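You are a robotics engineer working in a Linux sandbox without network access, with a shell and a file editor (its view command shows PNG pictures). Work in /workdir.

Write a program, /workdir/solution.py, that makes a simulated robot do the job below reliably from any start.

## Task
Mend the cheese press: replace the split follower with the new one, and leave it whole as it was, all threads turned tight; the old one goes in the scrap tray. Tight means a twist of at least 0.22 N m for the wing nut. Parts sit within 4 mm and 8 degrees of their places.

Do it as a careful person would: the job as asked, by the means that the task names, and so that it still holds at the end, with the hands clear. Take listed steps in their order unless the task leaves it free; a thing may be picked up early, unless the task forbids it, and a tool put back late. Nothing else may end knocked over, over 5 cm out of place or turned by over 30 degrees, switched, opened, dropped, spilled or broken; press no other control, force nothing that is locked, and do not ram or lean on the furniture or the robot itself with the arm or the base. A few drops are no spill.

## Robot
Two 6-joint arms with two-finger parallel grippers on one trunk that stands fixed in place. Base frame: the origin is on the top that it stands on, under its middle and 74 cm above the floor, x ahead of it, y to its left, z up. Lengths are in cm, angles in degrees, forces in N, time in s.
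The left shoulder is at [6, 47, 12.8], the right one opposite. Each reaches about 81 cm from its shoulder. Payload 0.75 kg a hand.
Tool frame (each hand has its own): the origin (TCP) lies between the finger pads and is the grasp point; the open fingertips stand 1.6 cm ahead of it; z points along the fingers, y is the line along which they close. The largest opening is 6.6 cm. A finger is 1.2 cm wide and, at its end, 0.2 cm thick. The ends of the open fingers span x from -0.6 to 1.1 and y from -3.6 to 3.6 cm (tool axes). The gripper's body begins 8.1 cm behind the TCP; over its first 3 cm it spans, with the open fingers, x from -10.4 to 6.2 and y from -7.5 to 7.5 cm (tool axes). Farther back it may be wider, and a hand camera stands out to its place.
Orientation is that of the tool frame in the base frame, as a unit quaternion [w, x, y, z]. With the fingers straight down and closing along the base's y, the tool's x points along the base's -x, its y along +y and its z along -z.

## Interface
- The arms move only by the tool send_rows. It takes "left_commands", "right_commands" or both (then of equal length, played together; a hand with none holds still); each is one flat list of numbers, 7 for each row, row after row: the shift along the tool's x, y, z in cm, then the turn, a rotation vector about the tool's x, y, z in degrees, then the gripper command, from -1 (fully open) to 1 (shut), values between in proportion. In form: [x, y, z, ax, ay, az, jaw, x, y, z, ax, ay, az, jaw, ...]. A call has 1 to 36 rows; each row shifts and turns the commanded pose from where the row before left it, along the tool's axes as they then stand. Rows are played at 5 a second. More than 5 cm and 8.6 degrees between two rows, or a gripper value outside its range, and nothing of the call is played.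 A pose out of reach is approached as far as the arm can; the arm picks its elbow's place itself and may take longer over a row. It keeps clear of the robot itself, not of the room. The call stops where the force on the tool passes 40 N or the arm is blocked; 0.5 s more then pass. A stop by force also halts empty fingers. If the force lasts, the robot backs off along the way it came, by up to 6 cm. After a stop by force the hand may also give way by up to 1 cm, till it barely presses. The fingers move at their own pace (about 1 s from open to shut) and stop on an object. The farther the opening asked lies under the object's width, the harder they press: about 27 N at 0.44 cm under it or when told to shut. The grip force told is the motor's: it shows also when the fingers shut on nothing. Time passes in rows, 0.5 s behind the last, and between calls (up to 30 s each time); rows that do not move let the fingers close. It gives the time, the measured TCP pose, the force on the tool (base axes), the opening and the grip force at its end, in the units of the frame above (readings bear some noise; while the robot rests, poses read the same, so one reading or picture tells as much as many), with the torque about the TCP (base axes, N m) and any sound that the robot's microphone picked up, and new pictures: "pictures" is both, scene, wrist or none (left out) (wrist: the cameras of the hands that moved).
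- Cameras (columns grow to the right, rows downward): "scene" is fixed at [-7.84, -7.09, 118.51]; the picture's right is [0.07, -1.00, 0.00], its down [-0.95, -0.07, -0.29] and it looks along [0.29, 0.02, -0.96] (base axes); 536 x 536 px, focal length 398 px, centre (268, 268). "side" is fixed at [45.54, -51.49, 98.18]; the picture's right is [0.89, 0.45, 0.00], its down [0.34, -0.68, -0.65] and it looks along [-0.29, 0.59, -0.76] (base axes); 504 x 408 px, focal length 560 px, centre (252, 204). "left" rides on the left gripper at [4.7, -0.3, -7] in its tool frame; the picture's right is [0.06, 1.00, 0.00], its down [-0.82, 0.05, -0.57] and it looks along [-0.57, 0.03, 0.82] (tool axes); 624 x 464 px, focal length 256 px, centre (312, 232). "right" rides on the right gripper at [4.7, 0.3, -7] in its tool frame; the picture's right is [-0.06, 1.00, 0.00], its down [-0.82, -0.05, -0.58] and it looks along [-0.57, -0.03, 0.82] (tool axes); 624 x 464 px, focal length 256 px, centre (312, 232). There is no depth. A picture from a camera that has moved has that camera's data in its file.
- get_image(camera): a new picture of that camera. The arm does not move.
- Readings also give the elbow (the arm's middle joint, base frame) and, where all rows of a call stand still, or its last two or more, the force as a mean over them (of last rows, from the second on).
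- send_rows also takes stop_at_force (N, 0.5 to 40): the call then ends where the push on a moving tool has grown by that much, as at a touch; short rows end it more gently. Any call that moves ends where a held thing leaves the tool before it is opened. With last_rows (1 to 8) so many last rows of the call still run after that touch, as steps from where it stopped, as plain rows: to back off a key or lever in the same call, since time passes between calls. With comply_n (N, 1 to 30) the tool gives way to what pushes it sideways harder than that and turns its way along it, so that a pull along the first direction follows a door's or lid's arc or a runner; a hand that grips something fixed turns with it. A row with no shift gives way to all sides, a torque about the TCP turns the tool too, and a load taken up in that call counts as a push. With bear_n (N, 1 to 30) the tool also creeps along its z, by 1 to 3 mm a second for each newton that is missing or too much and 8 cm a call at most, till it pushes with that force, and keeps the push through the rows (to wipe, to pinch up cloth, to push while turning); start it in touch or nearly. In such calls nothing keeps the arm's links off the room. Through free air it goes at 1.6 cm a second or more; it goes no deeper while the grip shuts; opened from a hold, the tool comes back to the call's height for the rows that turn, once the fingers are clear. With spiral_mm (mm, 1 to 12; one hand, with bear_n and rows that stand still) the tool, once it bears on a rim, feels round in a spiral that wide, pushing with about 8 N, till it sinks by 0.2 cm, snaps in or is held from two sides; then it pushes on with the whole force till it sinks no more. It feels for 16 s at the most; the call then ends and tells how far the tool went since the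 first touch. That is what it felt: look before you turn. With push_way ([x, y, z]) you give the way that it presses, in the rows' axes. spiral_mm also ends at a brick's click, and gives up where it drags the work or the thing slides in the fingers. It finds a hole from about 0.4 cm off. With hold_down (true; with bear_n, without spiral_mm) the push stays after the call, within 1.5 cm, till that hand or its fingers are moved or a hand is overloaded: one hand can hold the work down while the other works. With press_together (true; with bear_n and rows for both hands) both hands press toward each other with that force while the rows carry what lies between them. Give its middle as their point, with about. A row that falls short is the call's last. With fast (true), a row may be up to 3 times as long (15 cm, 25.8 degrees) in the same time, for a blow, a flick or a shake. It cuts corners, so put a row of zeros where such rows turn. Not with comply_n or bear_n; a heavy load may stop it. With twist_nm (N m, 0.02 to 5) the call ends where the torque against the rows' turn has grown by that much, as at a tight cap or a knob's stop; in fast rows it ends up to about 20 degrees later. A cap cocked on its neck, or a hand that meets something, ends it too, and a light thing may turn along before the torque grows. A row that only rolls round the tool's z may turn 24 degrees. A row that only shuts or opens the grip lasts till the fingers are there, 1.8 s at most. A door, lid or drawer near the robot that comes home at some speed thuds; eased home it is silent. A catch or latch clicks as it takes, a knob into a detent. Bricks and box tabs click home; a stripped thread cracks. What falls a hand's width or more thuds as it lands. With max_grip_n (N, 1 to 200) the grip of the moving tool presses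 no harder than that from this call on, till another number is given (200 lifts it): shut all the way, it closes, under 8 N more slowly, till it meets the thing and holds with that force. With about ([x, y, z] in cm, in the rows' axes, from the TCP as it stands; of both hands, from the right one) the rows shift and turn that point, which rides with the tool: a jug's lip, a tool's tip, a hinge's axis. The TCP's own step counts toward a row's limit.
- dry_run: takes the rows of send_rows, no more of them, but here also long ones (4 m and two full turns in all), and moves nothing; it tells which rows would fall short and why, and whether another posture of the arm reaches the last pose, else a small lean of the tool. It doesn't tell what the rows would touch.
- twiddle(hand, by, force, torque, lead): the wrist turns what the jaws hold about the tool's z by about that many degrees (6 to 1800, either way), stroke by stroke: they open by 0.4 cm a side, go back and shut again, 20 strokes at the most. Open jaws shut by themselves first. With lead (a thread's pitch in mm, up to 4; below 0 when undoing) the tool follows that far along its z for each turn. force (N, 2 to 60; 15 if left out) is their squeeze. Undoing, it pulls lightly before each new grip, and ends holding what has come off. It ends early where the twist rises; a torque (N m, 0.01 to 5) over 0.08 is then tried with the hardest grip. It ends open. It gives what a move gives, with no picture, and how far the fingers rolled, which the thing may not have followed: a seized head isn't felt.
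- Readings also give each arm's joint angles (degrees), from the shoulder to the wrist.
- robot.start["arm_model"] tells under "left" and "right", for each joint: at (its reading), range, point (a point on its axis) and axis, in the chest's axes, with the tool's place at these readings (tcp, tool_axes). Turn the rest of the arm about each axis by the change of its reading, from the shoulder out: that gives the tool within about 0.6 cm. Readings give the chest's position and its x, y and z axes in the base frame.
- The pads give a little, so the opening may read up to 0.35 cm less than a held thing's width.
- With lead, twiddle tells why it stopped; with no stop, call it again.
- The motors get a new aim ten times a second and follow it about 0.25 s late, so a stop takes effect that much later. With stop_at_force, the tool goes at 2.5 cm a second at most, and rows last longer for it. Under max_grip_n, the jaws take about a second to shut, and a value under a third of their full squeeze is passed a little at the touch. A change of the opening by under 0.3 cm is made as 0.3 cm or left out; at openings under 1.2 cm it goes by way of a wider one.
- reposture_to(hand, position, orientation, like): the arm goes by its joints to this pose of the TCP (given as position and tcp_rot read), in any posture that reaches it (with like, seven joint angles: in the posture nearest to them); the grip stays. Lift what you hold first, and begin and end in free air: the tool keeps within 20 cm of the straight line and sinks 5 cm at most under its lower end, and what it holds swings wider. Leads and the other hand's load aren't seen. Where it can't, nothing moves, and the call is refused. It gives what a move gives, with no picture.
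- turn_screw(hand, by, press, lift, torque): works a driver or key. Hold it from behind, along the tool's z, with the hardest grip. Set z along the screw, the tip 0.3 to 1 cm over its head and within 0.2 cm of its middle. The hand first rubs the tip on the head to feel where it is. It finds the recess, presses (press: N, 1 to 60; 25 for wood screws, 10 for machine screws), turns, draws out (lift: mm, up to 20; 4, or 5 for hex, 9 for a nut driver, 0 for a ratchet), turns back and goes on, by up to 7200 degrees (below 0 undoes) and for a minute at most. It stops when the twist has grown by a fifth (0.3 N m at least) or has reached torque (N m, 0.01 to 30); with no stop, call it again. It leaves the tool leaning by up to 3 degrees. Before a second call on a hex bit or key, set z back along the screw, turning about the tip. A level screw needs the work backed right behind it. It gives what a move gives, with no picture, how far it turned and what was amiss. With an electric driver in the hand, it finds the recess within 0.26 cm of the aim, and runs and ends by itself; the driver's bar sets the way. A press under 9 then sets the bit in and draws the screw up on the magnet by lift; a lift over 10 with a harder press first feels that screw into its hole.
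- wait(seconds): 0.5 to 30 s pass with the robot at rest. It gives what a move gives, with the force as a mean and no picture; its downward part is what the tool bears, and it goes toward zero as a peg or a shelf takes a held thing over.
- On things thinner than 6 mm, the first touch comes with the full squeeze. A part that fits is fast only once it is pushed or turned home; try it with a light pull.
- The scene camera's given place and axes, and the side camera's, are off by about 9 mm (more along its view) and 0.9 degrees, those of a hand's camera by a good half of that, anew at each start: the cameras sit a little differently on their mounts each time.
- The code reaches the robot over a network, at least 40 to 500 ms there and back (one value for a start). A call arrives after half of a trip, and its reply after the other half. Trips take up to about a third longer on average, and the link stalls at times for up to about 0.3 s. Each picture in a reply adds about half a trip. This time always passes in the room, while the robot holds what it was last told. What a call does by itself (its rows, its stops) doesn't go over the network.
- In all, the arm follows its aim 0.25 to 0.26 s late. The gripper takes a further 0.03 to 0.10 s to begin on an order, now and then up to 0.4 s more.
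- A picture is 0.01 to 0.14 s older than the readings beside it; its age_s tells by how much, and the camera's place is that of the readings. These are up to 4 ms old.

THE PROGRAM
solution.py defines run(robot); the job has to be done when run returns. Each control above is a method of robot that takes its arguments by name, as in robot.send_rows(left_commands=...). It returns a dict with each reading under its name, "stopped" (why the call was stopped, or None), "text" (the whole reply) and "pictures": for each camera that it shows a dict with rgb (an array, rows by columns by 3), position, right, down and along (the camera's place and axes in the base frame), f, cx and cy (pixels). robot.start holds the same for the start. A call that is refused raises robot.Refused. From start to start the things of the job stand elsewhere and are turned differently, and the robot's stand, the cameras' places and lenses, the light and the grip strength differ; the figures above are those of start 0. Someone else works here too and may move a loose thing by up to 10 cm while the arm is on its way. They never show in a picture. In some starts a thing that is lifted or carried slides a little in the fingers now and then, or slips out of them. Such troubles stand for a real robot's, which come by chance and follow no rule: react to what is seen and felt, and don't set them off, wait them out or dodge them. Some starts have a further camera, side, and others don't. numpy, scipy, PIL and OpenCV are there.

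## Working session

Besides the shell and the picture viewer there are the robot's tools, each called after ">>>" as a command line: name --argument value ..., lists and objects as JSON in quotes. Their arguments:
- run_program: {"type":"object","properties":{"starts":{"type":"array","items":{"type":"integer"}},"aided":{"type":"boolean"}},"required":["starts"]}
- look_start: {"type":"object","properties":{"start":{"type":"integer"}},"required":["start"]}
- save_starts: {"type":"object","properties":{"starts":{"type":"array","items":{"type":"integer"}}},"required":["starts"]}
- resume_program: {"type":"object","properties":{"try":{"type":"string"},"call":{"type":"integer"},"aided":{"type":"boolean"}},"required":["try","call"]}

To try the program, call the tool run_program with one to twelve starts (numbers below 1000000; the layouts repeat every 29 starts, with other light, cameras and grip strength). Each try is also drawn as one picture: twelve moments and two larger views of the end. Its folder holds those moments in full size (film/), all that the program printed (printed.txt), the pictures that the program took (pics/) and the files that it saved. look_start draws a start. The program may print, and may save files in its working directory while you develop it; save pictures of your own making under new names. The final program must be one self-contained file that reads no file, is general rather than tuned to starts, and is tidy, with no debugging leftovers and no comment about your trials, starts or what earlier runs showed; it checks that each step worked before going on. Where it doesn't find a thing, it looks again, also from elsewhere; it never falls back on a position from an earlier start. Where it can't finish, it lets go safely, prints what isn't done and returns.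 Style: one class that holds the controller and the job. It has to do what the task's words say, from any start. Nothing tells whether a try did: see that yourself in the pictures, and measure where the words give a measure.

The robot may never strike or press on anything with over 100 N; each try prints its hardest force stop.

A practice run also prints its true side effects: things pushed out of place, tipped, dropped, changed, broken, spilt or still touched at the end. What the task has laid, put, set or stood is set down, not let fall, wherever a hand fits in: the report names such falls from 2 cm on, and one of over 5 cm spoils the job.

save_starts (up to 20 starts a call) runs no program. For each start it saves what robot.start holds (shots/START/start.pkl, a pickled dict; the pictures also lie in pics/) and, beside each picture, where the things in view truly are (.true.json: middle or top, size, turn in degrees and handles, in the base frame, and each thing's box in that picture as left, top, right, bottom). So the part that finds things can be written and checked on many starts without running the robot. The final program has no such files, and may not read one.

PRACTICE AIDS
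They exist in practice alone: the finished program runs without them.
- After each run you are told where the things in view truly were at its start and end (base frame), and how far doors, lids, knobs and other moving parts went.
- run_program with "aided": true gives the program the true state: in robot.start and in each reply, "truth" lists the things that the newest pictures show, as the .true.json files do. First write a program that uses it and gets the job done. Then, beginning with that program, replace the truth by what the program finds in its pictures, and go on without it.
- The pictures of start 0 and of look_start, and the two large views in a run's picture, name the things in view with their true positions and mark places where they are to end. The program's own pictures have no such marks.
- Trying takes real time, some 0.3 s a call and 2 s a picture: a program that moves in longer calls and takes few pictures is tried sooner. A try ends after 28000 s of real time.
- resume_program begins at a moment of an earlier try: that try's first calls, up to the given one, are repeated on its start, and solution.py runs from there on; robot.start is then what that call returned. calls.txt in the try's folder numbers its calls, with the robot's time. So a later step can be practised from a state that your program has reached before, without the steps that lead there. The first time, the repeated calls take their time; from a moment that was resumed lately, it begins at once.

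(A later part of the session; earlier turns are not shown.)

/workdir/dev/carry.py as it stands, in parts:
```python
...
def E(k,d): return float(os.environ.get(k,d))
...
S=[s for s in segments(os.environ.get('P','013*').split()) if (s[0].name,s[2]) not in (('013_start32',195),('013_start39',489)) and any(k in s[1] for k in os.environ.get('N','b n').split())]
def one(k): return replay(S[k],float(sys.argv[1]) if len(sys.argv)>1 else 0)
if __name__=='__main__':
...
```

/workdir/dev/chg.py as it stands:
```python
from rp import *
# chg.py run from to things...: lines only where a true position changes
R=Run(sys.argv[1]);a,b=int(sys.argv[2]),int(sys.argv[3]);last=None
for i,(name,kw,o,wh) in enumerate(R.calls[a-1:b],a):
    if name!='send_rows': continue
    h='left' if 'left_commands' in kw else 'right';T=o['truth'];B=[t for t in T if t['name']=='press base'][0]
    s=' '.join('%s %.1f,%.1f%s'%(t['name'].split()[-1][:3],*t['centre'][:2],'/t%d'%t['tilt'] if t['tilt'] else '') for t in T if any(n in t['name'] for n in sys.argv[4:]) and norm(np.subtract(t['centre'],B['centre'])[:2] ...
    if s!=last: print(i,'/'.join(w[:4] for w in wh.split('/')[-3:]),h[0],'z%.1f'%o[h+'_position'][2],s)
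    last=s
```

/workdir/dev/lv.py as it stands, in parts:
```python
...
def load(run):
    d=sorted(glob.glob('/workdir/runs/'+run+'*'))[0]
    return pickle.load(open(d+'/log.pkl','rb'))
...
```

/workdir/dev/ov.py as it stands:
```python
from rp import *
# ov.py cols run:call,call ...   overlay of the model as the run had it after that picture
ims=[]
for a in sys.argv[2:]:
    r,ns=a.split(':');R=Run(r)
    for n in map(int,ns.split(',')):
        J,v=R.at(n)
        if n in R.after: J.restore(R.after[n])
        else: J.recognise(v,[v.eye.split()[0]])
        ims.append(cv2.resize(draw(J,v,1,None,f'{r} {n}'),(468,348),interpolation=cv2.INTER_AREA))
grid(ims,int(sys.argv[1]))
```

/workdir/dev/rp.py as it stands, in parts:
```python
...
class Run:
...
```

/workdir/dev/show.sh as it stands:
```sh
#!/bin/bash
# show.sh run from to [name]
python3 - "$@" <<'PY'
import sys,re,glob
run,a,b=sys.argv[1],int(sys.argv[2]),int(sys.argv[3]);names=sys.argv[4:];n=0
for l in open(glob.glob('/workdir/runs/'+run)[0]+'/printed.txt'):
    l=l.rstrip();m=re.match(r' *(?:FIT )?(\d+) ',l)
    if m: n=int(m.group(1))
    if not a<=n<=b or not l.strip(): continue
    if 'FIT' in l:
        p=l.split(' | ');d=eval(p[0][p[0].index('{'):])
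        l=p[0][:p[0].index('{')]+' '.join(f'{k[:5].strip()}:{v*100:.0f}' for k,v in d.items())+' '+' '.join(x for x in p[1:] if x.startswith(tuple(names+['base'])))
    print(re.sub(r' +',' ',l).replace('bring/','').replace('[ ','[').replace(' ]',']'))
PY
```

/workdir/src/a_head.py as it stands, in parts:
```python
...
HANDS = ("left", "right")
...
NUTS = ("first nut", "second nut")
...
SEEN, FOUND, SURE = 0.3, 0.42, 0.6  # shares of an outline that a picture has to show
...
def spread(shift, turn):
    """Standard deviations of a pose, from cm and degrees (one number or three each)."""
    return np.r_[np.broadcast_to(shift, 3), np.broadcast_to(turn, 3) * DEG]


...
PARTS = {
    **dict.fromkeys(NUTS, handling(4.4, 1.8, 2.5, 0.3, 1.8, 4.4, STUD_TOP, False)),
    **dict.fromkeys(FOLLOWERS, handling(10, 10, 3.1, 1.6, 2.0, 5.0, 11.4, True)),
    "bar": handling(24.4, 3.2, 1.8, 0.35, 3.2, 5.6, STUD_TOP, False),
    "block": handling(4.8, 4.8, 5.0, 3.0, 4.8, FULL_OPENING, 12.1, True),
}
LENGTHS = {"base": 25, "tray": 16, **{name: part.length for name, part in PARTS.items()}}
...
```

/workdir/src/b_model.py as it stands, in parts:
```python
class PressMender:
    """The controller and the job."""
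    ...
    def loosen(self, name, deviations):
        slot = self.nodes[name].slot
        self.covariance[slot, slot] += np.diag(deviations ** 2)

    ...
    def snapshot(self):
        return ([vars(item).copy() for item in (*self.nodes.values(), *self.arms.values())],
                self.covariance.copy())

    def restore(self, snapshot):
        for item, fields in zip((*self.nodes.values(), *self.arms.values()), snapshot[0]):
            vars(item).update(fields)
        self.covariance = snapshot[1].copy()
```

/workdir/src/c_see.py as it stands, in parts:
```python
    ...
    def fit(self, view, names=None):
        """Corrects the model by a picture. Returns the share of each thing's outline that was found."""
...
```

```bash
cd /workdir/dev; export OMP_NUM_THREADS=1; python3 chg.py 016_start56 280 640 base mould new block bar; n=$(grep -n 'FIT' ../runs/016_start56/printed.txt | grep 'put' | grep 'block' | head -40 | awk '{print $3}' | tr '\n' ' '); echo $n; cat x3.py | head -50
```

```text
281 brin/take/move r z5.3 bas 16.5,8.0 mou 16.5,8.0
289 inse/sett/move r z14.4 bas 16.5,8.0 mou 16.5,8.0 fol 16.7,7.8/t1
290 inse/sett/move r z14.9 bas 16.5,8.0 mou 16.5,8.0 fol 16.6,7.9
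292 inse/sett/move r z14.6 bas 16.5,8.0 mou 16.5,8.0 fol 16.5,7.7/t1
293 inse/sett/move r z14.5 bas 16.5,8.0 mou 16.5,8.0 fol 16.6,7.8/t1
294 inse/sett/move r z14.9 bas 16.5,8.0 mou 16.5,8.0 fol 16.6,7.9
295 inse/sett/move r z14.6 bas 16.5,8.0 mou 16.5,8.0 fol 16.4,7.9
296 inse/sett/move r z14.6 bas 16.5,8.0 mou 16.5,8.0 fol 16.4,7.9/t1
297 inse/sett/move r z14.6 bas 16.5,8.0 mou 16.5,8.0 fol 16.5,7.9
298 inse/lowe/move r z13.6 bas 16.5,8.0 mou 16.5,8.0 fol 16.5,7.8/t1
300 put/lowe/move r z12.6 bas 16.5,8.0 mou 16.5,7.9 fol 16.4,7.8/t1
301 put/lowe/move r z12.1 bas 16.5,8.0 mou 16.5,7.9 fol 16.5,7.8/t1
302 put/sett/move r z12.5 bas 16.5,8.0 mou 16.5,7.9 fol 16.5,8.1/t1
303 put/sett/move r z12.5 bas 16.5,8.0 mou 16.5,7.9 fol 16.6,8.1/t1
304 put/sett/move r z12.3 bas 16.5,8.0 mou 16.5,7.9 fol 16.5,8.0/t1
305 put/lowe/move r z11.9 bas 16.5,8.0 mou 16.5,7.9 fol 16.6,8.0
307 put/sett/move r z12.1 bas 16.5,8.0 mou 16.5,7.9 fol 16.5,7.8/t1
308 put/sett/move r z12.4 bas 16.5,8.0 mou 16.5,7.9 fol 16.5,8.0
309 put/lowe/move r z11.9 bas 16.5,8.0 mou 16.5,7.9 fol 16.4,8.0
325 inse/sett/move l z16.8 bas 16.5,8.0 mou 16.5,7.9 fol 16.4,8.0 blo 16.7,8.0
326 inse/sett/move l z16.9 bas 16.5,8.0 mou 16.5,7.9 fol 16.4,8.0 blo 16.4,8.0
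327 inse/sett/move l z17.0 bas 16.5,8.0 mou 16.5,7.9 fol 16.4,8.0 blo 16.6,8.0
328 inse/sett/move l z17.1 bas 16.5,8.0 mou 16.5,7.9 fol 16.4,8.0 blo 16.4,8.1
330 inse/sett/move l z16.7 bas 16.5,8.0 mou 16.5,7.9 fol 16.4,8.0 blo 16.4,7.9
331 inse/sett/move l z16.5 bas 16.5,8.0 mou 16.5,7.9 fol 16.4,8.0 blo 16.5,7.9
332 inse/lowe/move l z15.8 bas 16.5,8.0 mou 16.5,7.9 fol 16.5,8.0 blo 16.6,8.1
334 put/lowe/move l z15.0 bas 16.5,8.0 mou 16.5,8.0 fol 16.5,8.0 blo 16.5,8.0
335 put/sett/move l z14.8 bas 16.5,8.0 mou 16.5,8.0 fol 16.5,8.0 blo 16.5,7.9
336 put/lowe/move l z14.6 bas 16.5,8.0 mou 16.5,7.9 fol 16.5,8.0 blo 16.4,7.9
338 put/sett/move l z14.9 bas 16.5,8.0 mou 16.5,7.9 fol 16.5,7.9 blo 16.5,7.8
340 put/lowe/move l z14.6 bas 16.5,8.0 mou 16.5,7.9 fol 16.5,7.8 blo 16.6,7.7
357 inse/sett/move l z20.4 bas 16.5,8.0 mou 16.5,7.9 fol 16.5,7.8 blo 16.6,7.7 bar 16.4,7.5/t1
358 inse/sett/move l z20.5 bas 16.5,8.0 mou 16.5,7.9 fol 16.5,7.8 blo 16.6,7.7 bar 16.5,7.4/t1
359 inse/sett/move l z20.8 bas 16.5,8.0 mou 16.5,7.9 fol 16.5,7.8 blo 16.6,7.7 bar 16.5,7.5
361 inse/sett/move l z20.4 bas 16.5,8.0 mou 16.5,7.9 fol 16.5,7.8 blo 16.6,7.7 bar 16.6,7.8/t1
362 inse/lowe/move l z20.3 bas 16.5,8.0 mou 16.5,7.9 fol 16.5,7.8 blo 16.6,7.7 bar 16.6,7.8
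364 inse/sett/move l z20.3 bas 16.5,8.0 mou 16.5,7.9 fol 16.5,7.8 blo 16.6,7.7 bar 16.6,7.9
365 inse/sett/move l z20.3 bas 16.5,8.0 mou 16.5,7.9 fol 16.5,7.8 blo 16.6,7.7 bar 16.6,8.0
366 inse/sett/move l z20.3 bas 16.5,8.0 mou 16.5,7.9 fol 16.5,7.8 blo 16.6,7.7 bar 16.5,8.1/t1
367 inse/sett/move l z20.5 bas 16.5,8.0 mou 16.5,7.9 fol 16.5,7.8 blo 16.6,7.7 bar 16.6,8.0
368 inse/sett/move l z20.6 bas 16.5,8.0 mou 16.5,7.9 fol 16.5,7.8 blo 16.6,7.7 bar 16.5,8.1/t1
369 inse/sett/move l z20.5 bas 16.5,8.0 mou 16.5,7.9 fol 16.5,7.8 blo 16.6,7.7 bar 16.6,8.0
370 inse/lowe/move l z20.3 bas 16.5,8.0 mou 16.5,7.9 fol 16.5,7.8 blo 16.6,7.7 bar 16.6,7.8
374 inse/sett/move l z20.4 bas 16.5,8.0 mou 16.5,7.9 fol 16.5,7.8 blo 16.6,7.7 bar 16.5,7.5
375 inse/sett/move l z20.4 bas 16.5,8.0 mou 16.5,7.9 fol 16.5,7.8 blo 16.6,7.7 bar 16.5,7.7
376 inse/sett/move l z20.6 bas 16.5,8.0 mou 16.5,7.9 fol 16.5,7.8 blo 16.6,7.7 bar 16.6,7.5
377 inse/sett/move l z20.4 bas 16.5,8.0 mou 16.5,7.9 fol 16.5,7.8 blo 16.6,7.7 bar 16.5,7.6
381 inse/sett/move l z20.3 bas 16.5,8.0 mou 16.5,7.9 fol 16.5,7.8 blo 16.6,7.7 bar 16.7,7.8
383 inse/sett/move l z20.4 bas 16.5,8.0 mou 16.5,7.9 fol 16.5,7.8 blo 16.6,7.7 bar 16.7,7.9
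385 inse/sett/move l z20.5 bas 16.5,8.0 mou 16.5,7.9 fol 16.5,7.8 blo 16.6,7.7 bar 16.6,7.8
386 inse/sett/move l z20.6 bas 16.5,8.0 mou 16.5,7.9 fol 16.5,7.8 blo 16.6,7.7 bar 16.7,7.9
387 inse/sett/move l z20.4 bas 16.5,8.0 mou 16.5,7.9 fol 16.5,7.8 blo 16.6,7.7 bar 16.8,7.9
388 inse/sett/move l z20.5 bas 16.5,8.0 mou 16.5,7.9 fol 16.5,7.8 blo 16.6,7.7 bar 16.8,7.7
389 inse/sett/move l z20.3 bas 16.5,8.0 mou 16.5,7.9 fol 16.5,7.8 blo 16.6,7.7 bar 16.8,7.8
392 inse/sett/move l z20.1 bas 16.5,8.0 mou 16.5,7.9 fol 16.5,7.8 blo 16.6,7.7 bar 16.4,8.1/t1
393 inse/sett/move l z20.2 bas 16.5,8.0 mou 16.5,7.9 fol 16.5,7.8 blo 16.6,7.7 bar 16.4,7.9
394 inse/sett/move l z20.2 bas 16.5,8.0 mou 16.5,7.9 fol 16.5,7.8 blo 16.6,7.7 bar 16.5,7.9
395 inse/sett/move l z20.4 bas 16.5,8.0 mou 16.5,7.9 fol 16.5,7.8 blo 16.6,7.7 bar 16.3,7.8
396 inse/sett/move l z20.5 bas 16.5,8.0 mou 16.5,7.9 fol 16.5,7.8 blo 16.6,7.7 bar 16.4,7.8
397 inse/lowe/move l z19.6 bas 16.5,8.0 mou 16.5,7.9 fol 16.5,7.8 blo 16.6,7.7 bar 16.5,7.9
399 put/lowe/move l z18.9 bas 16.5,8.0 mou 16.5,7.9 fol 16.5,7.8 blo 16.6,7.7 bar 16.6,7.9
445 turn/stro/roll l z19.7 bas 16.5,8.0 mou 16.5,7.9 fol 16.5,7.8 blo 16.6,7.7 bar 16.6,7.8
461 turn/stro/grip l z19.4 bas 16.5,8.0 mou 16.5,7.9 fol 16.5,7.8 blo 16.6,7.7 bar 16.6,7.9
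487 turn/stro/roll l z19.2 bas 16.5,8.0 mou 16.5,7.9 fol 16.5,7.8 blo 16.6,7.7 bar 16.6,7.8
492 turn/stro/roll l z19.1 bas 16.5,8.0 mou 16.5,7.9 fol 16.5,7.8 blo 16.6,7.7 bar 16.6,7.9
537 turn/stro/roll r z19.2 bas 16.5,8.0 mou 16.5,7.9 fol 16.5,7.8 blo 16.6,7.7 bar 16.6,7.8
595 turn/stro/grip r z18.6 bas 16.5,8.0 mou 16.5,7.9 fol 16.5,7.8 blo 16.6,7.6 bar 16.6,7.8
237 237 242 242 245 313 324 324 329 329 333 333 337 337 341 341 344 356 371 391 398 402 405 405 416 419 424 426 429 509 527

def run(robot):
    import pickle
    J=PressMender(robot);out=[]
    for h,az in (('left',-60),('right',100)):
      arm=J.arms[h];P0=J.pose(h)
      for z,lean,rolls in ((0.4,0,(0,60,-60,120,-120,165)),(1.6,14,(0,35)),(1.6,21,(0,)),(17,0,(0,90,165)),(28,0,(0,165))):
        for roll in rolls:
            ps=[P0];rads=list(range(30,9,-1))
            pol=[to_polar(arm.shoulder,stance(np.r_[arm.shoulder[:2]+r*np.array([np.cos(az*DEG),np.sin(az*DEG)]),z],az+roll,lean)) for r in rads]
            ps+=[from_polar(arm.shoulder,p) for p in np.linspace(to_polar(arm.shoulder,P0),pol[0],7)[1:-1]]+[from_polar(arm.shoulder,p) for p in pol]
            rows=[[*m[:3,3],*turn_of(m)/DEG,-1] for m in (inv(a)@b for a,b in zip(ps,ps[1:]))]
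            o=robot.dry_run(**{h+'_commands':np.ravel(rows).tolist()});out.append((h,z,lean,roll,o['text']))
    pickle.dump(out,open('x.pkl','wb'))
```

```bash
cd /workdir/dev; export OMP_NUM_THREADS=1; ./show.sh 016_start56 311 405 block bar | cut -c1-230
```

```text
311 t548 put/grip r 2 [16.22 8.25 11.92] F [-1.8 -8.4 -4.5] Tz 0.0 w 4.96
312 t550 put/rise/move r 5 [16.16 8.4 15.22] F [-0.7 -9.4 -4.9] Tz 0.02 w 4.96
 FIT 313 put bar:60 base:76 block:59 first:66 mould:69 new f:87 pan:54 right:94 bar [0.87 0.13 -0.04] y-0.9 base [0.59 -0.15 -0.05] y-0.8 block [0.76 -0.07 -0.03]
314 t557 take/reach/rest/travel r 28 [30.33 -47.07 31.] F [-5.6 0.3 -7.2] Tz 0.04 w 4.96
315 t561 take/reach/travel l 17 [22.04 34.24 11.52] F [1.4 0. 0.8] Tz 0.0 w 6.59
 FIT 316 take bar:38 base:59 block:58 first:88 left:100 bar [0.79 0.25 -0.05] y-0.2 base [0.53 -0.21 -0.04] y-0.7 block [0.79 0.05 -0.04]
 FIT 316 take/refit bar:38 base:59 block:55 first:88 left:100 bar [0.78 0.26 -0.05] y-0.2 base [0.53 -0.21 -0.04] y-0.7 block [0.8 0.05 -0.04]
317 t563 take/move l 4 [21.7 34.61 7.28] F [-1.9 1.6 -1.7] Tz -0.01 w 6.59
 FIT 318 take bar:39 base:57 block:78 first:87 left:100 bar [0.75 0.27 -0.05] y-0.2 base [0.54 -0.28 -0.04] y-0.6 block [0.79 0.06 -0.05]
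319 t565 take/settle/move l 4 [21.82 34.37 4.46] F [-2.4 1.5 1.2] Tz -0.04 w 6.59
 SETTLED [-0.04 0.01 -0.] [0.31 0.23 0.27]
320 t566 take/grip l 2 [21.87 34.34 4.46] F [-1.2 2.4 0.7] Tz -0.02 w 4.64
 FIT 321 take bar:31 base:0 block:63 first:72 left:96 bar [0.71 0.23 -0.05] y-0.3 base [0.54 -0.3 -0.04] y-0.6 block [0.81 0.06 -0.06]
322 t569 take/rise/move l 7 [21.87 34.47 6.36] F [0.1 -0.2 0.2] Tz -0.05 w 4.64
323 t576 put/insert/reach/travel l 30 [14.02 7.4 18.07] F [-1.4 3.2 -0.8] Tz 0.03 w 4.64
 FIT 324 put/insert base:56 block:76 left:76 mould:67 new f:31 pan:34 secon:79 tray:67 base [0.69 -0.14 -0.04] y-1.0 block [0.69 -0.04 0.07]
 FIT 324 put/insert/refit base:59 block:76 left:76 mould:67 new f:36 pan:34 secon:79 tray:67 base [0.74 -0.06 -0.04] y-1.1 block [0.72 0.03 0.08]
325 t578 put/insert/settle/move l 5 [17.6 8.29 16.84] F [2.5 -8.4 2.8] Tz 0.01 w 4.64
326 t580 put/insert/settle/move l 3 [17.32 8.33 16.94] F [1.5 -7.2 1.6] Tz 0.01 w 4.64
327 t581 put/insert/settle/move l 3 [17.54 8.33 17.01] F [2.4 -10. 3.2] Tz 0.0 w 4.64
328 t582 put/insert/settle/move l 3 [17.29 8.42 17.13] F [0.5 -1.1 -0.6] Tz -0.02 w 4.64
 SETTLED [-0.05 0.08 -0.04] [0.08 0.26 0.05]
 FIT 329 put/insert base:67 block:49 left:65 mould:68 new f:26 pan:92 secon:63 base [0.72 -0.19 -0.04] y-1.0 block [0.72 -0.14 0.04]
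 FIT 329 put/insert/refit base:66 block:49 left:66 mould:68 new f:26 pan:88 secon:63 base [0.72 -0.19 -0.04] y-1.0 block [0.72 -0.14 0.04]
 SEARCH 329 put/insert/search_nearby block 0.49 | block [0.72 -0.14 0.04] | base [0.72 -0.19 -0.04] y-1.0
330 t585 put/insert/settle/move l 3 [17.28 8.24 16.66] F [-0.1 0.7 -1.2] Tz -0.03 w 4.64
331 t586 put/insert/settle/move l 3 [17.34 8.26 16.54] F [0.6 -4.8 -1.3] Tz 0.02 w 4.64
 SETTLED [-0.01 0. -0.14] [-0.07 0.04 -0.05]
332 t588 put/insert/lower/move l 5 [17.45 8.4 15.83] F [0. 2.2 -2.2] Tz 0.0 w 4.64
 FIT 333 put/insert base:57 block:46 left:62 mould:57 new f:23 pan:85 secon:54 base [0.71 -0.2 -0.04] y-1.0 block [0.7 -0.15 0.05]
 FIT 333 put/insert/refit base:57 block:47 left:62 mould:57 new f:23 pan:85 secon:54 base [0.71 -0.2 -0.04] y-1.0 block [0.7 -0.15 0.05]
 SEARCH 333 put/insert/search_nearby block 0.47 | block [0.7 -0.15 0.05] | base [0.71 -0.2 -0.04] y-1.0
334 t592 put/lower/move l 5 [17.42 8.28 15.] F [-1.5 3.1 -2.] Tz 0.01 w 4.64
335 t593 put/settle/move l 3 [17.39 8.29 14.81] F [2.1 -5.7 1.] Tz 0.01 w 4.64
 SETTLED [-0.01 0.02 -0.06] [-0.05 0.22 0.18]
336 t594 put/lower/move l 4 [17.32 8.22 14.57] F [-0.9 5.4 -0.5] Tz 0.03 w 4.64
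 FIT 337 put base:60 block:50 left:63 mould:31 new f:100 pan:0 secon:74 base [0.78 -0.33 -0.04] y-1.1 block [0.78 -0.14 0.09]
 FIT 337 put/refit base:60 block:50 left:63 mould:31 new f:100 pan:0 secon:63 base [0.78 -0.33 -0.04] y-1.1 block [0.78 -0.14 0.09]
 SEARCH 337 put/search_nearby block 0.50 | block [0.78 -0.14 0.09] | base [0.78 -0.33 -0.04] y-1.1
338 t597 put/settle/move l 3 [17.34 8.15 14.87] F [-2.3 9.2 -4.5] Tz 0.01 w 4.64
339 t598 put/settle/move l 3 [17.43 8.09 14.78] F [0. 0.9 -1.4] Tz 0.03 w 4.64
 SETTLED [-0.01 -0.02 -0.12] [-0.04 0.09 -0.03]
340 t600 put/lower/move l 4 [17.47 8.02 14.56] F [-0.2 0.3 1.9] Tz -0.03 w 4.64
 FIT 341 put base:63 block:54 left:69 mould:29 new f:85 pan:0 secon:18 base [0.76 -0.38 -0.04] y-1.1 block [0.71 -0.11 0.06]
 FIT 341 put/refit base:63 block:53 left:67 mould:29 new f:85 pan:0 secon:18 base [0.76 -0.38 -0.04] y-1.1 block [0.7 -0.11 0.06]
 SEARCH 341 put/search_nearby block 0.54 | block [0.7 -0.11 0.06] | base [0.76 -0.37 -0.04] y-1.1
342 t603 put/grip l 2 [17.47 8.02 14.57] F [-0.7 2.1 -0.1] Tz 0.03 w 6.59
343 t604 put/rise/move l 5 [17.53 7.84 18.38] F [-1.4 3.9 -4.7] Tz 0.0 w 6.59
 FIT 344 put base:60 block:65 left:97 mould:53 new f:75 pan:3 secon:60 split:44 tray:67 base [0.76 -0.39 -0.04] y-1.1 block [0.72 -0.14 0.03]
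345 t606 take/grip l 2 [17.58 7.8 18.39] F [2.1 -7.5 2.] Tz 0.02 w 5.6
346 t611 take/reach/travel l 19 [2.96 25.84 8.67] F [-0.2 1. -0.1] Tz 0.03 w 5.6
 FIT 347 take bar:87 base:58 left:100 bar [0.84 0.09 -0.04] y-0.9 base [0.8 -0.49 -0.04] y-1.0
348 t613 take/move l 4 [2.98 25.99 3.9] F [-0.1 1.7 -0.4] Tz -0.07 w 5.6
 FIT 349 take bar:40 base:32 left:100 bar [0.86 0.12 -0.04] y-0.8 base [0.87 -0.55 -0.04] y-1.0
 FIT 349 take/refit bar:40 base:32 left:100 bar [0.74 0.06 -0.04] y-0.8 base [0.87 -0.54 -0.04] y-1.1
 SEARCH 349 take/search_nearby bar 0.36 | bar [0.66 0.01 -0.04] y-0.8 | base [0.86 -0.55 -0.04] y-1.0
350 t616 take/settle/move l 4 [2.92 25.69 1.9] F [-1. -4.4 0.1] Tz -0.05 w 5.6
351 t617 take/settle/move l 3 [3.07 25.8 1.86] F [-0.4 -2.4 -3.2] Tz -0.03 w 5.6
 SETTLED [0.09 0.01 0.02] [0.2 0.09 0.03]
352 t618 take/grip l 2 [3.06 25.82 1.89] F [0.8 6. 0.3] Tz 0.06 w 3.14
 FIT 353 take bar:66 base:5 left:91 bar [0.89 0.03 -0.04] y-0.9 base [0.89 -0.55 -0.04] y-1.1
354 t620 take/rise/move l 7 [2.95 25.69 3.96] F [-1.7 -3.9 -1.8] Tz -0.08 w 3.14
355 t626 put/insert/reach/travel l 23 [14.74 8.2 22.19] F [-1.4 6.7 -2.2] Tz 0.0 w 3.14
 FIT 356 put/insert bar:81 base:64 block:74 left:81 mould:50 new f:85 split:86 tray:92 bar [0.77 0.06 0.14] y-1.0 base [0.81 -0.48 -0.04] y-1.1 block [0.76 -0.21 0.02]
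357 t628 put/insert/settle/move l 4 [17.21 7.98 20.44] F [-0.6 2. -3.4] Tz -0.03 w 3.14
358 t629 put/insert/settle/move l 3 [17.27 7.92 20.47] F [1.5 -5.9 -0.5] Tz 0.0 w 3.14
359 t630 put/insert/settle/move l 3 [17.26 8.01 20.8] F [0.2 -1.7 -1.3] Tz 0.0 w 3.14
 SETTLED [-0.09 0.04 -0.06] [-0.01 0.13 -0.06]
 FIT 360 put/insert bar:74 base:76 left:80 mould:76 new f:18 pan:59 split:82 tray:88 bar [0.69 0.01 0.14] y-1.1 base [0.76 -0.26 -0.04] y-1.1
361 t632 put/insert/settle/move l 3 [17.33 8.27 20.41] F [2.7 -8.7 2.9] Tz 0.0 w 3.14
 SETTLED [-0.01 0.02 -0.08] [0.15 0.31 0.04]
362 t634 put/insert/lower/move l 5 [17.33 8.31 20.26] F [0.8 -2.8 10.1] Tz 0.0 w 3.14
 FIT 363 put/insert bar:76 base:77 left:81 mould:75 new f:13 pan:70 split:77 tray:83 bar [0.7 0. 0.18] y-1.1 base [0.78 -0.22 -0.04] y-1.1
364 t635 put/insert/settle/move l 3 [17.32 8.36 20.26] F [-0.7 0.3 -0.3] Tz 0.02 w 3.14
365 t637 put/insert/settle/move l 3 [17.37 8.48 20.28] F [0.3 -1.4 -1.4] Tz -0.01 w 3.14
366 t638 put/insert/settle/move l 3 [17.3 8.56 20.33] F [0.8 -1.4 -1.8] Tz -0.02 w 3.14
367 t639 put/insert/settle/move l 3 [17.38 8.47 20.54] F [1.7 -1.7 -1.4] Tz 0.02 w 3.14
368 t640 put/insert/settle/move l 3 [17.25 8.53 20.55] F [-3. 8.5 -6.] Tz -0.03 w 3.14
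369 t641 put/insert/settle/move l 3 [17.35 8.48 20.53] F [-1.2 4. -3.2] Tz 0.0 w 3.14
 SETTLED [0.02 0.03 0.03] [0.03 0.07 0.01]
370 t643 put/insert/lower/move l 5 [17.41 8.3 20.28] F [-0.4 -1.3 7.1] Tz 0.01 w 3.14
 FIT 371 put/insert bar:75 base:71 block:56 left:81 mould:65 new f:15 pan:70 split:76 tray:84 bar [0.76 -0.05 0.08] y-1.1 base [0.79 -0.22 -0.04] y-1.0 block [0.74 0.04 0.02]
372 t645 put/insert/settle/move l 3 [17.41 8.29 20.28] F [-0.6 5.7 -1.6] Tz -0.03 w 3.14
373 t646 put/insert/settle/move l 3 [17.42 8.27 20.35] F [2.4 -3.8 4.2] Tz -0.01 w 3.14
374 t647 put/insert/settle/move l 3 [17.31 8.04 20.35] F [0.9 -1.3 -1.6] Tz -0.04 w 3.14
375 t648 put/insert/settle/move l 3 [17.29 8.17 20.37] F [-0.5 5. -5.5] Tz -0.02 w 3.14
376 t650 put/insert/settle/move l 3 [17.37 8.04 20.56] F [1.1 -3.6 -1.9] Tz 0.0 w 3.14
377 t651 put/insert/settle/move l 3 [17.27 8.13 20.45] F [-0.1 0.8 -3.3] Tz -0.01 w 3.14
378 t652 put/insert/settle/move l 3 [17.31 8.13 20.46] F [2.3 -7.1 1.2] Tz -0.02 w 3.14
 SETTLED [-0.03 -0.01 -0.05] [-0.11 0.16 0.12]
379 t654 put/insert/lower/move l 5 [17.3 8.12 20.29] F [0.8 -4.8 10.9] Tz 0.02 w 3.14
 FIT 380 put/insert bar:80 base:75 left:83 mould:71 new f:15 pan:66 split:66 tray:75 bar [0.76 -0.03 0.09] y-1.1 base [0.78 -0.2 -0.04] y-1.0
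381 t655 put/insert/settle/move l 3 [17.44 8.26 20.34] F [1.6 -6.4 5.1] Tz -0.02 w 3.14
382 t656 put/insert/settle/move l 3 [17.52 8.28 20.48] F [-0.1 0.3 -1.] Tz -0.02 w 3.14
383 t658 put/insert/settle/move l 3 [17.43 8.37 20.35] F [-1.2 5.9 -4.5] Tz -0.02 w 3.14
384 t659 put/insert/settle/move l 3 [17.51 8.41 20.49] F [-3.2 10.1 -5.8] Tz -0.01 w 3.14
385 t660 put/insert/settle/move l 3 [17.37 8.26 20.47] F [0.8 -2.7 0.6] Tz 0.01 w 3.14
386 t661 put/insert/settle/move l 3 [17.45 8.35 20.56] F [-1.1 3.3 -1.7] Tz -0.04 w 3.14
387 t662 put/insert/settle/move l 3 [17.58 8.37 20.43] F [-1.1 1. -1.7] Tz -0.02 w 3.14
388 t664 put/insert/settle/move l 3 [17.58 8.16 20.48] F [2. -4.7 3.4] Tz 0.01 w 3.14
389 t665 put/insert/settle/move l 3 [17.55 8.28 20.28] F [3. -6.7 1.3] Tz -0.03 w 3.14
 SETTLED [0.05 -0.03 -0.23] [0.02 -0.09 0.1]
390 t666 put/insert/lower/move l 4 [17.54 8.31 20.28] F [1.1 -3.2 6.6] Tz 0.02 w 3.14
 FIT 391 put/insert bar:84 base:73 block:80 left:85 mould:67 new f:14 pan:74 split:66 tray:74 bar [0.68 -0.03 0.11] y-1.0 base [0.78 -0.19 -0.04] y-1.0 block [0.74 0.06 0.02]
392 t668 put/insert/settle/move l 3 [17.14 8.6 20.14] F [-0.8 1.4 -3.1] Tz -0.01 w 3.14
393 t669 put/insert/settle/move l 3 [17.18 8.44 20.2] F [1.2 -6.4 0.9] Tz 0.0 w 3.14
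394 t670 put/insert/settle/move l 3 [17.23 8.39 20.25] F [-0.7 3.5 -5.5] Tz -0.01 w 3.14
395 t672 put/insert/settle/move l 3 [17.09 8.32 20.44] F [1. -5. -0.2] Tz 0.03 w 3.14
396 t673 put/insert/settle/move l 3 [17.21 8.33 20.48] F [-1.2 2.9 -4.4] Tz -0.02 w 3.14
 SETTLED [0.02 0. -0.02] [0.19 -0.09 0.]
397 t674 put/insert/lower/move l 5 [17.29 8.38 19.6] F [0.4 2.2 -3.7] Tz -0.04 w 3.14
 FIT 398 put/insert bar:81 base:74 block:42 left:86 mould:74 new f:25 pan:70 split:78 tray:86 bar [0.74 -0.04 0.15] y-0.9 base [0.76 -0.19 -0.04] y-1.0 block [0.72 0.07 0.02]
399 t676 put/lower/move l 5 [17.34 8.44 18.85] F [-2.3 8.5 -6.6] Tz 0.0 w 3.14
400 t678 put/lower/move l 6 [17.36 8.36 17.87] F [-0.1 0.8 1.3] Tz -0.02 w 3.14
401 t680 put/lower/move l 6 [17.36 8.38 16.96] F [0.2 2.7 2.8] Tz -0.03 w 3.14
 FIT 402 put bar:79 base:39 block:42 left:76 mould:46 new f:38 pan:20 split:78 tray:77 bar [0.72 -0.06 0.14] y-1.1 base [0.78 -0.29 -0.04] y-1.1 block [0.75 -0.04 0.02]
403 t683 put/grip l 2 [17.36 8.38 16.97] F [0.6 -2. 0.3] Tz 0.04 w 5.63
404 t684 put/rise/move l 5 [17.29 8.19 20.34] F [-0.9 8.1 -5.6] Tz 0.05 w 5.63
 FIT 405 put bar:21 base:64 block:19 left:87 mould:69 new f:27 pan:65 split:94 tray:89 bar [0.75 -0.07 0.03] y-1.0 base [0.74 -0.26 -0.04] y-1.0 block [0.7 0. 0.02]
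 FIT 405 put/refit bar:88 base:71 block:24 left:87 mould:66 new f:33 pan:65 split:94 tray:89 bar [0.73 -0.31 0.03] y-1.1 base [0.73 -0.26 -0.04] y-1.0 block [0.7 0. 0.02]
```

```bash
cd /workdir/dev; export OMP_NUM_THREADS=1; python3 ov.py 3 016_start56:324,329,333,337,341,344,356,371,391; python3 - <<'E'
import pickle,glob,re
f=glob.glob('/workdir/runs/*/x.pkl');print(f)
for h,z,lean,roll,t in pickle.load(open(sorted(f)[-1],'rb')):
    print(h,z,lean,roll,[l[:200] for l in t.split('\n') if 'row' in l][:1])
E
```

```text
['/workdir/runs/010_start5/x.pkl', '/workdir/runs/010_start13/x.pkl', '/workdir/runs/014_start34/x.pkl', '/workdir/runs/011_start13/x.pkl', '/workdir/runs/010_start2/x.pkl', '/workdir/runs/011_start0/x.pkl', '/workdir/runs/011_start2/x.pkl', '/workdir/runs/010_start0/x.pkl']
left 0.4 0 0 ["left hand would fall short: row 24, 25, 26 (row 24: the arm would meet the robot's body; short by 1.2 cm and 0.0 degrees; no clear posture reaches the last pose from here)"]
left 0.4 0 60 ["left hand would fall short: row 19, 20, 21, 22, 23, 24, 25, 26 (row 19: the arm would meet the robot's body; short by 0.5 cm and 0.0 degrees; no clear posture reaches the last pose from here)"]
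left 0.4 0 -60 ["left hand would fall short: row 20, 21, 22, 23, 24, 25, 26 (row 20: the arm would meet the robot's body; short by 1.1 cm and 0.0 degrees; no clear posture reaches the last pose from here)"]
left 0.4 0 120 ["left hand would fall short: row 19, 20, 21, 22, 23, 24, 25, 26 (row 19: the arm would meet the robot's body; short by 0.6 cm and 0.0 degrees; no clear posture reaches the last pose from here)"]
left 0.4 0 -120 ["left hand would fall short: row 19, 20, 21, 22, 23, 24, 25, 26 (row 19: the arm would meet the robot's body; short by 0.9 cm and 0.0 degrees; no clear posture reaches the last pose from here)"]
left 0.4 0 165 ["left hand would fall short: row 21, 22, 23, 24, 25, 26 (row 21: the arm would meet the robot's body; short by 0.8 cm and 0.0 degrees; no clear posture reaches the last pose from here)"]
left 1.6 14 0 ["left hand would fall short: row 22, 23, 24, 25, 26 (row 22: the arm would meet the robot's body; short by 0.9 cm and 0.0 degrees; no clear posture reaches the last pose from here)"]
left 1.6 14 35 ["left hand would fall short: row 19, 20, 21, 22, 23, 24, 25, 26 (row 19: the arm would meet the robot's body; short by 0.7 cm and 0.0 degrees; no clear posture reaches the last pose from here)"]
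left 1.6 21 0 ["left hand would fall short: row 18, 19, 20, 21, 22, 23, 24, 25, 26 (row 18: the arm would meet the robot's body; short by 1.2 cm and 0.0 degrees; no clear posture reaches the last pose from here)"]
left 17 0 0 ['every row is in reach']
left 17 0 90 ['every row is in reach']
left 17 0 165 ['every row is in reach']
left 28 0 0 ['every row is in reach']
left 28 0 165 ['every row is in reach']
right 0.4 0 0 ["right hand would fall short: row 24, 25, 26 (row 24: the arm would meet the robot's body; short by 1.1 cm and 0.0 degrees; no clear posture reaches the last pose from here)"]
right 0.4 0 60 ["right hand would fall short: row 19, 20, 21, 22, 23, 24, 25, 26 (row 19: the arm would meet the robot's body; short by 0.6 cm and 0.0 degrees; no clear posture reaches the last pose from here)"]
right 0.4 0 -60 ["right hand would fall short: row 20, 21, 22, 23, 24, 25, 26 (row 20: the arm would meet the robot's body; short by 1.2 cm and 0.0 degrees; no clear posture reaches the last pose from here)"]
right 0.4 0 120 ["right hand would fall short: row 19, 20, 21, 22, 23, 24, 25, 26 (row 19: the arm would meet the robot's body; short by 0.7 cm and 0.0 degrees; no clear posture reaches the last pose from here)"]
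right 0.4 0 -120 ["right hand would fall short: row 19, 20, 21, 22, 23, 24, 25, 26 (row 19: the arm would meet the robot's body; short by 0.9 cm and 0.0 degrees; no clear posture reaches the last pose from here)"]
right 0.4 0 165 ["right hand would fall short: row 20, 21, 22, 23, 24, 25, 26 (row 20: the arm would meet the robot's body; short by 0.4 cm and 0.0 degrees; no clear posture reaches the last pose from here)"]
right 1.6 14 0 ["right hand would fall short: row 22, 23, 24, 25, 26 (row 22: the arm would meet the robot's body; short by 0.5 cm and 0.0 degrees; no clear posture reaches the last pose from here)"]
right 1.6 14 35 ["right hand would fall short: row 19, 20, 21, 22, 23, 24, 25, 26 (row 19: the arm would meet the robot's body; short by 0.6 cm and 0.0 degrees; no clear posture reaches the last pose from here)"]
right 1.6 21 0 ["right hand would fall short: row 17, 18, 19, 20, 21, 22, 23, 24, 25, 26 (row 17: the arm would meet the robot's body; short by 0.7 cm and 0.0 degrees; no clear posture reaches the last pose from here)"]
right 17 0 0 ['every row is in reach']
right 17 0 90 ['every row is in reach']
right 17 0 165 ['every row is in reach']
right 28 0 0 ['every row is in reach']
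right 28 0 165 ['every row is in reach']
```

View /tmp/a.png

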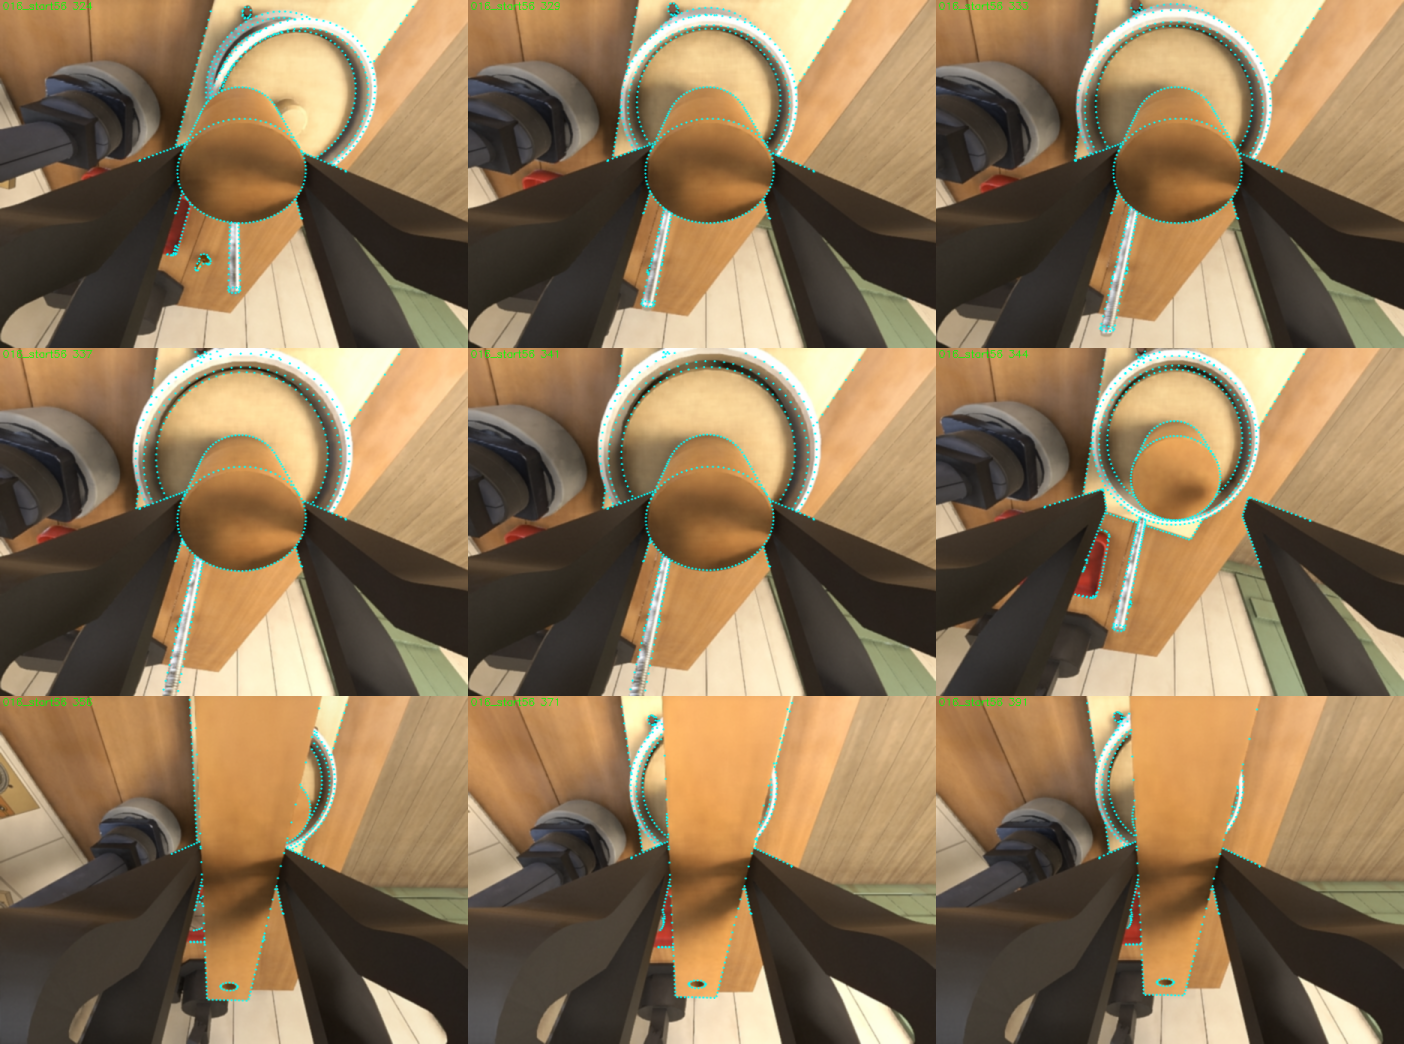

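```bash
cd /workdir/dev; export OMP_NUM_THREADS=1; sed -i 's/def one(k): return replay(S\[k\],float(sys.argv\[1\]) if len(sys.argv)>1 else 0)/def one(k): return replay(S[k],float(sys.argv[1]) if len(sys.argv)>1 else 0,E("U",2))/' carry.py
cat > xr.py <<'E'
def recognise(self, view, names):
        for name in ("base", "tray", "mould", *PARTS):
            if self.nodes[name].parent is None:
                q=E('QB',.1) if name=='base' else E('QF',.1)
                self.loosen(name, spread((q, q, 0.001), (0.001, 0.001, 4*q)))
            elif self.nodes[name].parent in HANDS:
                self.loosen(name, spread((0.03, 0.03, E('QZ',.15)), (E('QT',.5), E('QT',.5), 20 / LENGTHS[name])))
            elif name not in NUTS:
                q=E('QM',0) if name=='mould' else E('QS',0)
                self.loosen(name, spread((q, q, 0), 0))
        before = self.snapshot()
        shares, model = self.fit(view), self.snapshot()
        weakest = min(names, key=lambda name: shares[name])
        held = self.nodes[weakest].parent in HANDS
        for enough, remedy in ((SURE, self.refit), (SURE if held else FOUND, self.search_nearby)):
            if shares[weakest] < enough:
                self.restore(before)
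                share, other = remedy(view, weakest)
                if share > max(shares[weakest] + 0.1, FOUND):
                    shares[weakest], model = share, other
        missing = [name for name in names if shares[name] < SEEN]
        self.restore(before if missing else model)
        return missing
PressMender.recognise=recognise
E
export X="$(cat xr.py)" P='015* 016*' N='block new' U=9
for o in "QB=.1" "QB=.1 QS=.08 QM=.03" "QB=.03" "QB=.03 QS=.08 QM=.03" "QB=.01 QS=.08 QM=.03"; do echo "== $o"; env $o python3 carry.py | head -3; done
```

```text
== QB=.1
new    23 xy [0.07 0.15 0.21] mean [0.01 0.01] sd [0.09 0.05] z [-0.12 -0.02  0.14] yaw  tilt [0.49 0.7 ] missing 0.0 ('015_start44', 324)
block  23 xy [0.09 0.18 0.27] mean [0.   0.01] sd [0.09 0.06] z [0.01 0.07 0.16] yaw  tilt [0.23 1.91] missing 0.0 ('016_start56', 321)
85.4805805683136
== QB=.1 QS=.08 QM=.03
new    23 xy [0.06 0.13 0.23] mean [ 0.01 -0.  ] sd [0.07 0.05] z [-0.12 -0.02  0.15] yaw  tilt [0.49 0.7 ] missing 0.0 ('016_start53', 285)
block  23 xy [0.08 0.14 0.18] mean [0.02 0.  ] sd [0.07 0.06] z [0.04 0.09 0.15] yaw  tilt [0.18 1.91] missing 0.0 ('016_start62', 296)
83.48492765426636
== QB=.03
new    23 xy [0.08 0.16 0.2 ] mean [0.02 0.01] sd [0.09 0.05] z [-0.15 -0.02  0.15] yaw  tilt [0.49 0.7 ] missing 0.0 ('015_start44', 324)
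block  23 xy [0.08 0.16 0.19] mean [0.02 0.01] sd [0.08 0.06] z [0.   0.07 0.16] yaw  tilt [0.22 1.93] missing 0.0 ('016_start52', 310)
84.96782231330872
== QB=.03 QS=.08 QM=.03
new    23 xy [0.06 0.11 0.22] mean [ 0.02 -0.  ] sd [0.07 0.04] z [-0.15 -0.02  0.15] yaw  tilt [0.49 0.76] missing 0.0 ('016_start53', 285)
block  23 xy [0.07 0.14 0.18] mean [0.02 0.01] sd [0.06 0.05] z [0.01 0.09 0.16] yaw  tilt [0.18 1.93] missing 0.0 ('016_start51', 314)
83.35758376121521
== QB=.01 QS=.08 QM=.03
new    23 xy [0.05 0.11 0.23] mean [0.02 0.  ] sd [0.07 0.04] z [-0.12 -0.02  0.15] yaw  tilt [0.53 0.76] missing 0.0 ('016_start53', 285)
block  23 xy [0.07 0.11 0.16] mean [0.02 0.01] sd [0.06 0.05] z [0.04 0.1  0.16] yaw  tilt [0.19 1.93] missing 0.0 ('016_start52', 310)
78.56725716590881
```

```bash
cd /workdir/dev; export OMP_NUM_THREADS=1; cp -r ../src ../src_bak_016; cat t17.py; cat t18.py | head -40; python3 - <<'E'
from rp import *
R=Run('016_start42');print(R.start['arm_model']['left']['range']);print(R.calls[300][2]['truth'][3])
E
```

```text
from rp import *
import multiprocessing as mp
cv2.setNumThreads(1)
def one(k):
    st=pickle.load(open(f'/workdir/shots/{k}/start.pkl','rb'));T=json.load(open(glob.glob(f'/workdir/shots/{k}/pics/*scene.true.json')[0]))
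    T=T if isinstance(T,list) else [v for v in T.values() if isinstance(v,list)][0]
    J=PressMender(SimpleNamespace(start=st,get_image=lambda camera:st));J.grip=J.rest=J.roll=lambda *a:None;out=[str(k)];t=time.time()
    fit,search=J.fit,J.search
    def f(v,n=None):
        o=fit(v,n)
        if n and n[0] in HANDS: out.append('%.2f'%o[n[0]])
        return o
    def s(*a):
        o=search(*a);out.append('%.2f'%o[0]);return o
    J.fit,J.search=f,s
    def ca(h,n):
        out.append('| %s'%h[0]+''.join(' %.0f/%.0f'%(norm((p[:3,3]-J.position(n))[:2]),to_polar(J.arms[h].shoulder,p)[3]) for _,p in J.vantages(J.position(n),[h])))
    J.calibrate_arm=ca;J.chart=J.reserve=lambda *a:None;J.seek=lambda n:out.append('SEEK '+n)
    try: J.survey()
    except Unfinished as e: out.append(str(e))
    for n in ('base','tray','new follower'):
        t_=[x for x in T if x['name']==TRUE[n][0]]
        out.append('%.1f'%norm((J.position(n)-t_[0].get('centre',t_[0].get('top')))[:2]) if t_ else '-')
    return ' '.join(out)+' %.0fs'%(time.time()-t)
with mp.Pool(2) as p: print(*p.map(one,range(29)),sep='\n')
from rp import *
import multiprocessing as mp
cv2.setNumThreads(1)
D=[]
for R in runs('012*'):
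    k=0
    for sn in R.snaps[::-1]:
        if not sn[1]: continue
        J=PressMender(SimpleNamespace(start=R.start));J.restore(sn[3])
        if not J.nodes['tray'].solids or any(map(J.held,HANDS)): continue
        s=carry(inv(J.pose(sn[1]+' eye')),J.position('tray'))
        if (sn[1]=='scene' or (k<2 and s[2]>0 and abs(s[0]/s[2])<.7 and -.6<s[1]/s[2]<.1 and norm(s)<45)):
            k+=sn[1]!='scene';J,v=R.at(sn[0])
            if J.find(v,'tray',J.position('tray'),4): D.append((J,v,J.snapshot()))
def one(p):
    w,h,b=p;o={}
    for J,v,s in D:
        J.restore(s);J.nodes['tray'].solids=[box('red',(-b,b),(-b,b),(0,.4),False)]+[prism('red',carry(upright((0,0,0),a),[(x-d,y,z) for x,z in((b,0),(w,h)) for d in(0,.3) for y in(-7.3,7.3)])) for a in(0,90,180,270)]
        J.loosen('tray',spread((.5,.5,.001),(.01,.01,3)));o.setdefault(v.eye=='scene eye',[]).append(J.fit(v,['tray'])['tray'])
    return p,*[np.percentile(o[k],[0,50]) for k in(True,False)]
print(len(D))
with mp.Pool(2) as p: print(*p.map(one,[(w,h,w-d) for w in(7.7,7.85,8,8.15) for h in(2.5,) for d in(0,.5)]),sep='\n')
[[-175.0, 175.0], [-104.0, 70.0], [0.0, 0.0], [2.0, 178.0], [-175.0, 175.0], [-105.0, 126.0], [-175.0, 175.0]]
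{'name': 'new follower', 'centre': [16.6, -3.6, 1.6], 'size': [10.0, 10.0, 3.1], 'yaw': -33.0, 'tilt': 0, 'foot_top_z': [0.0, 3.1]}
```

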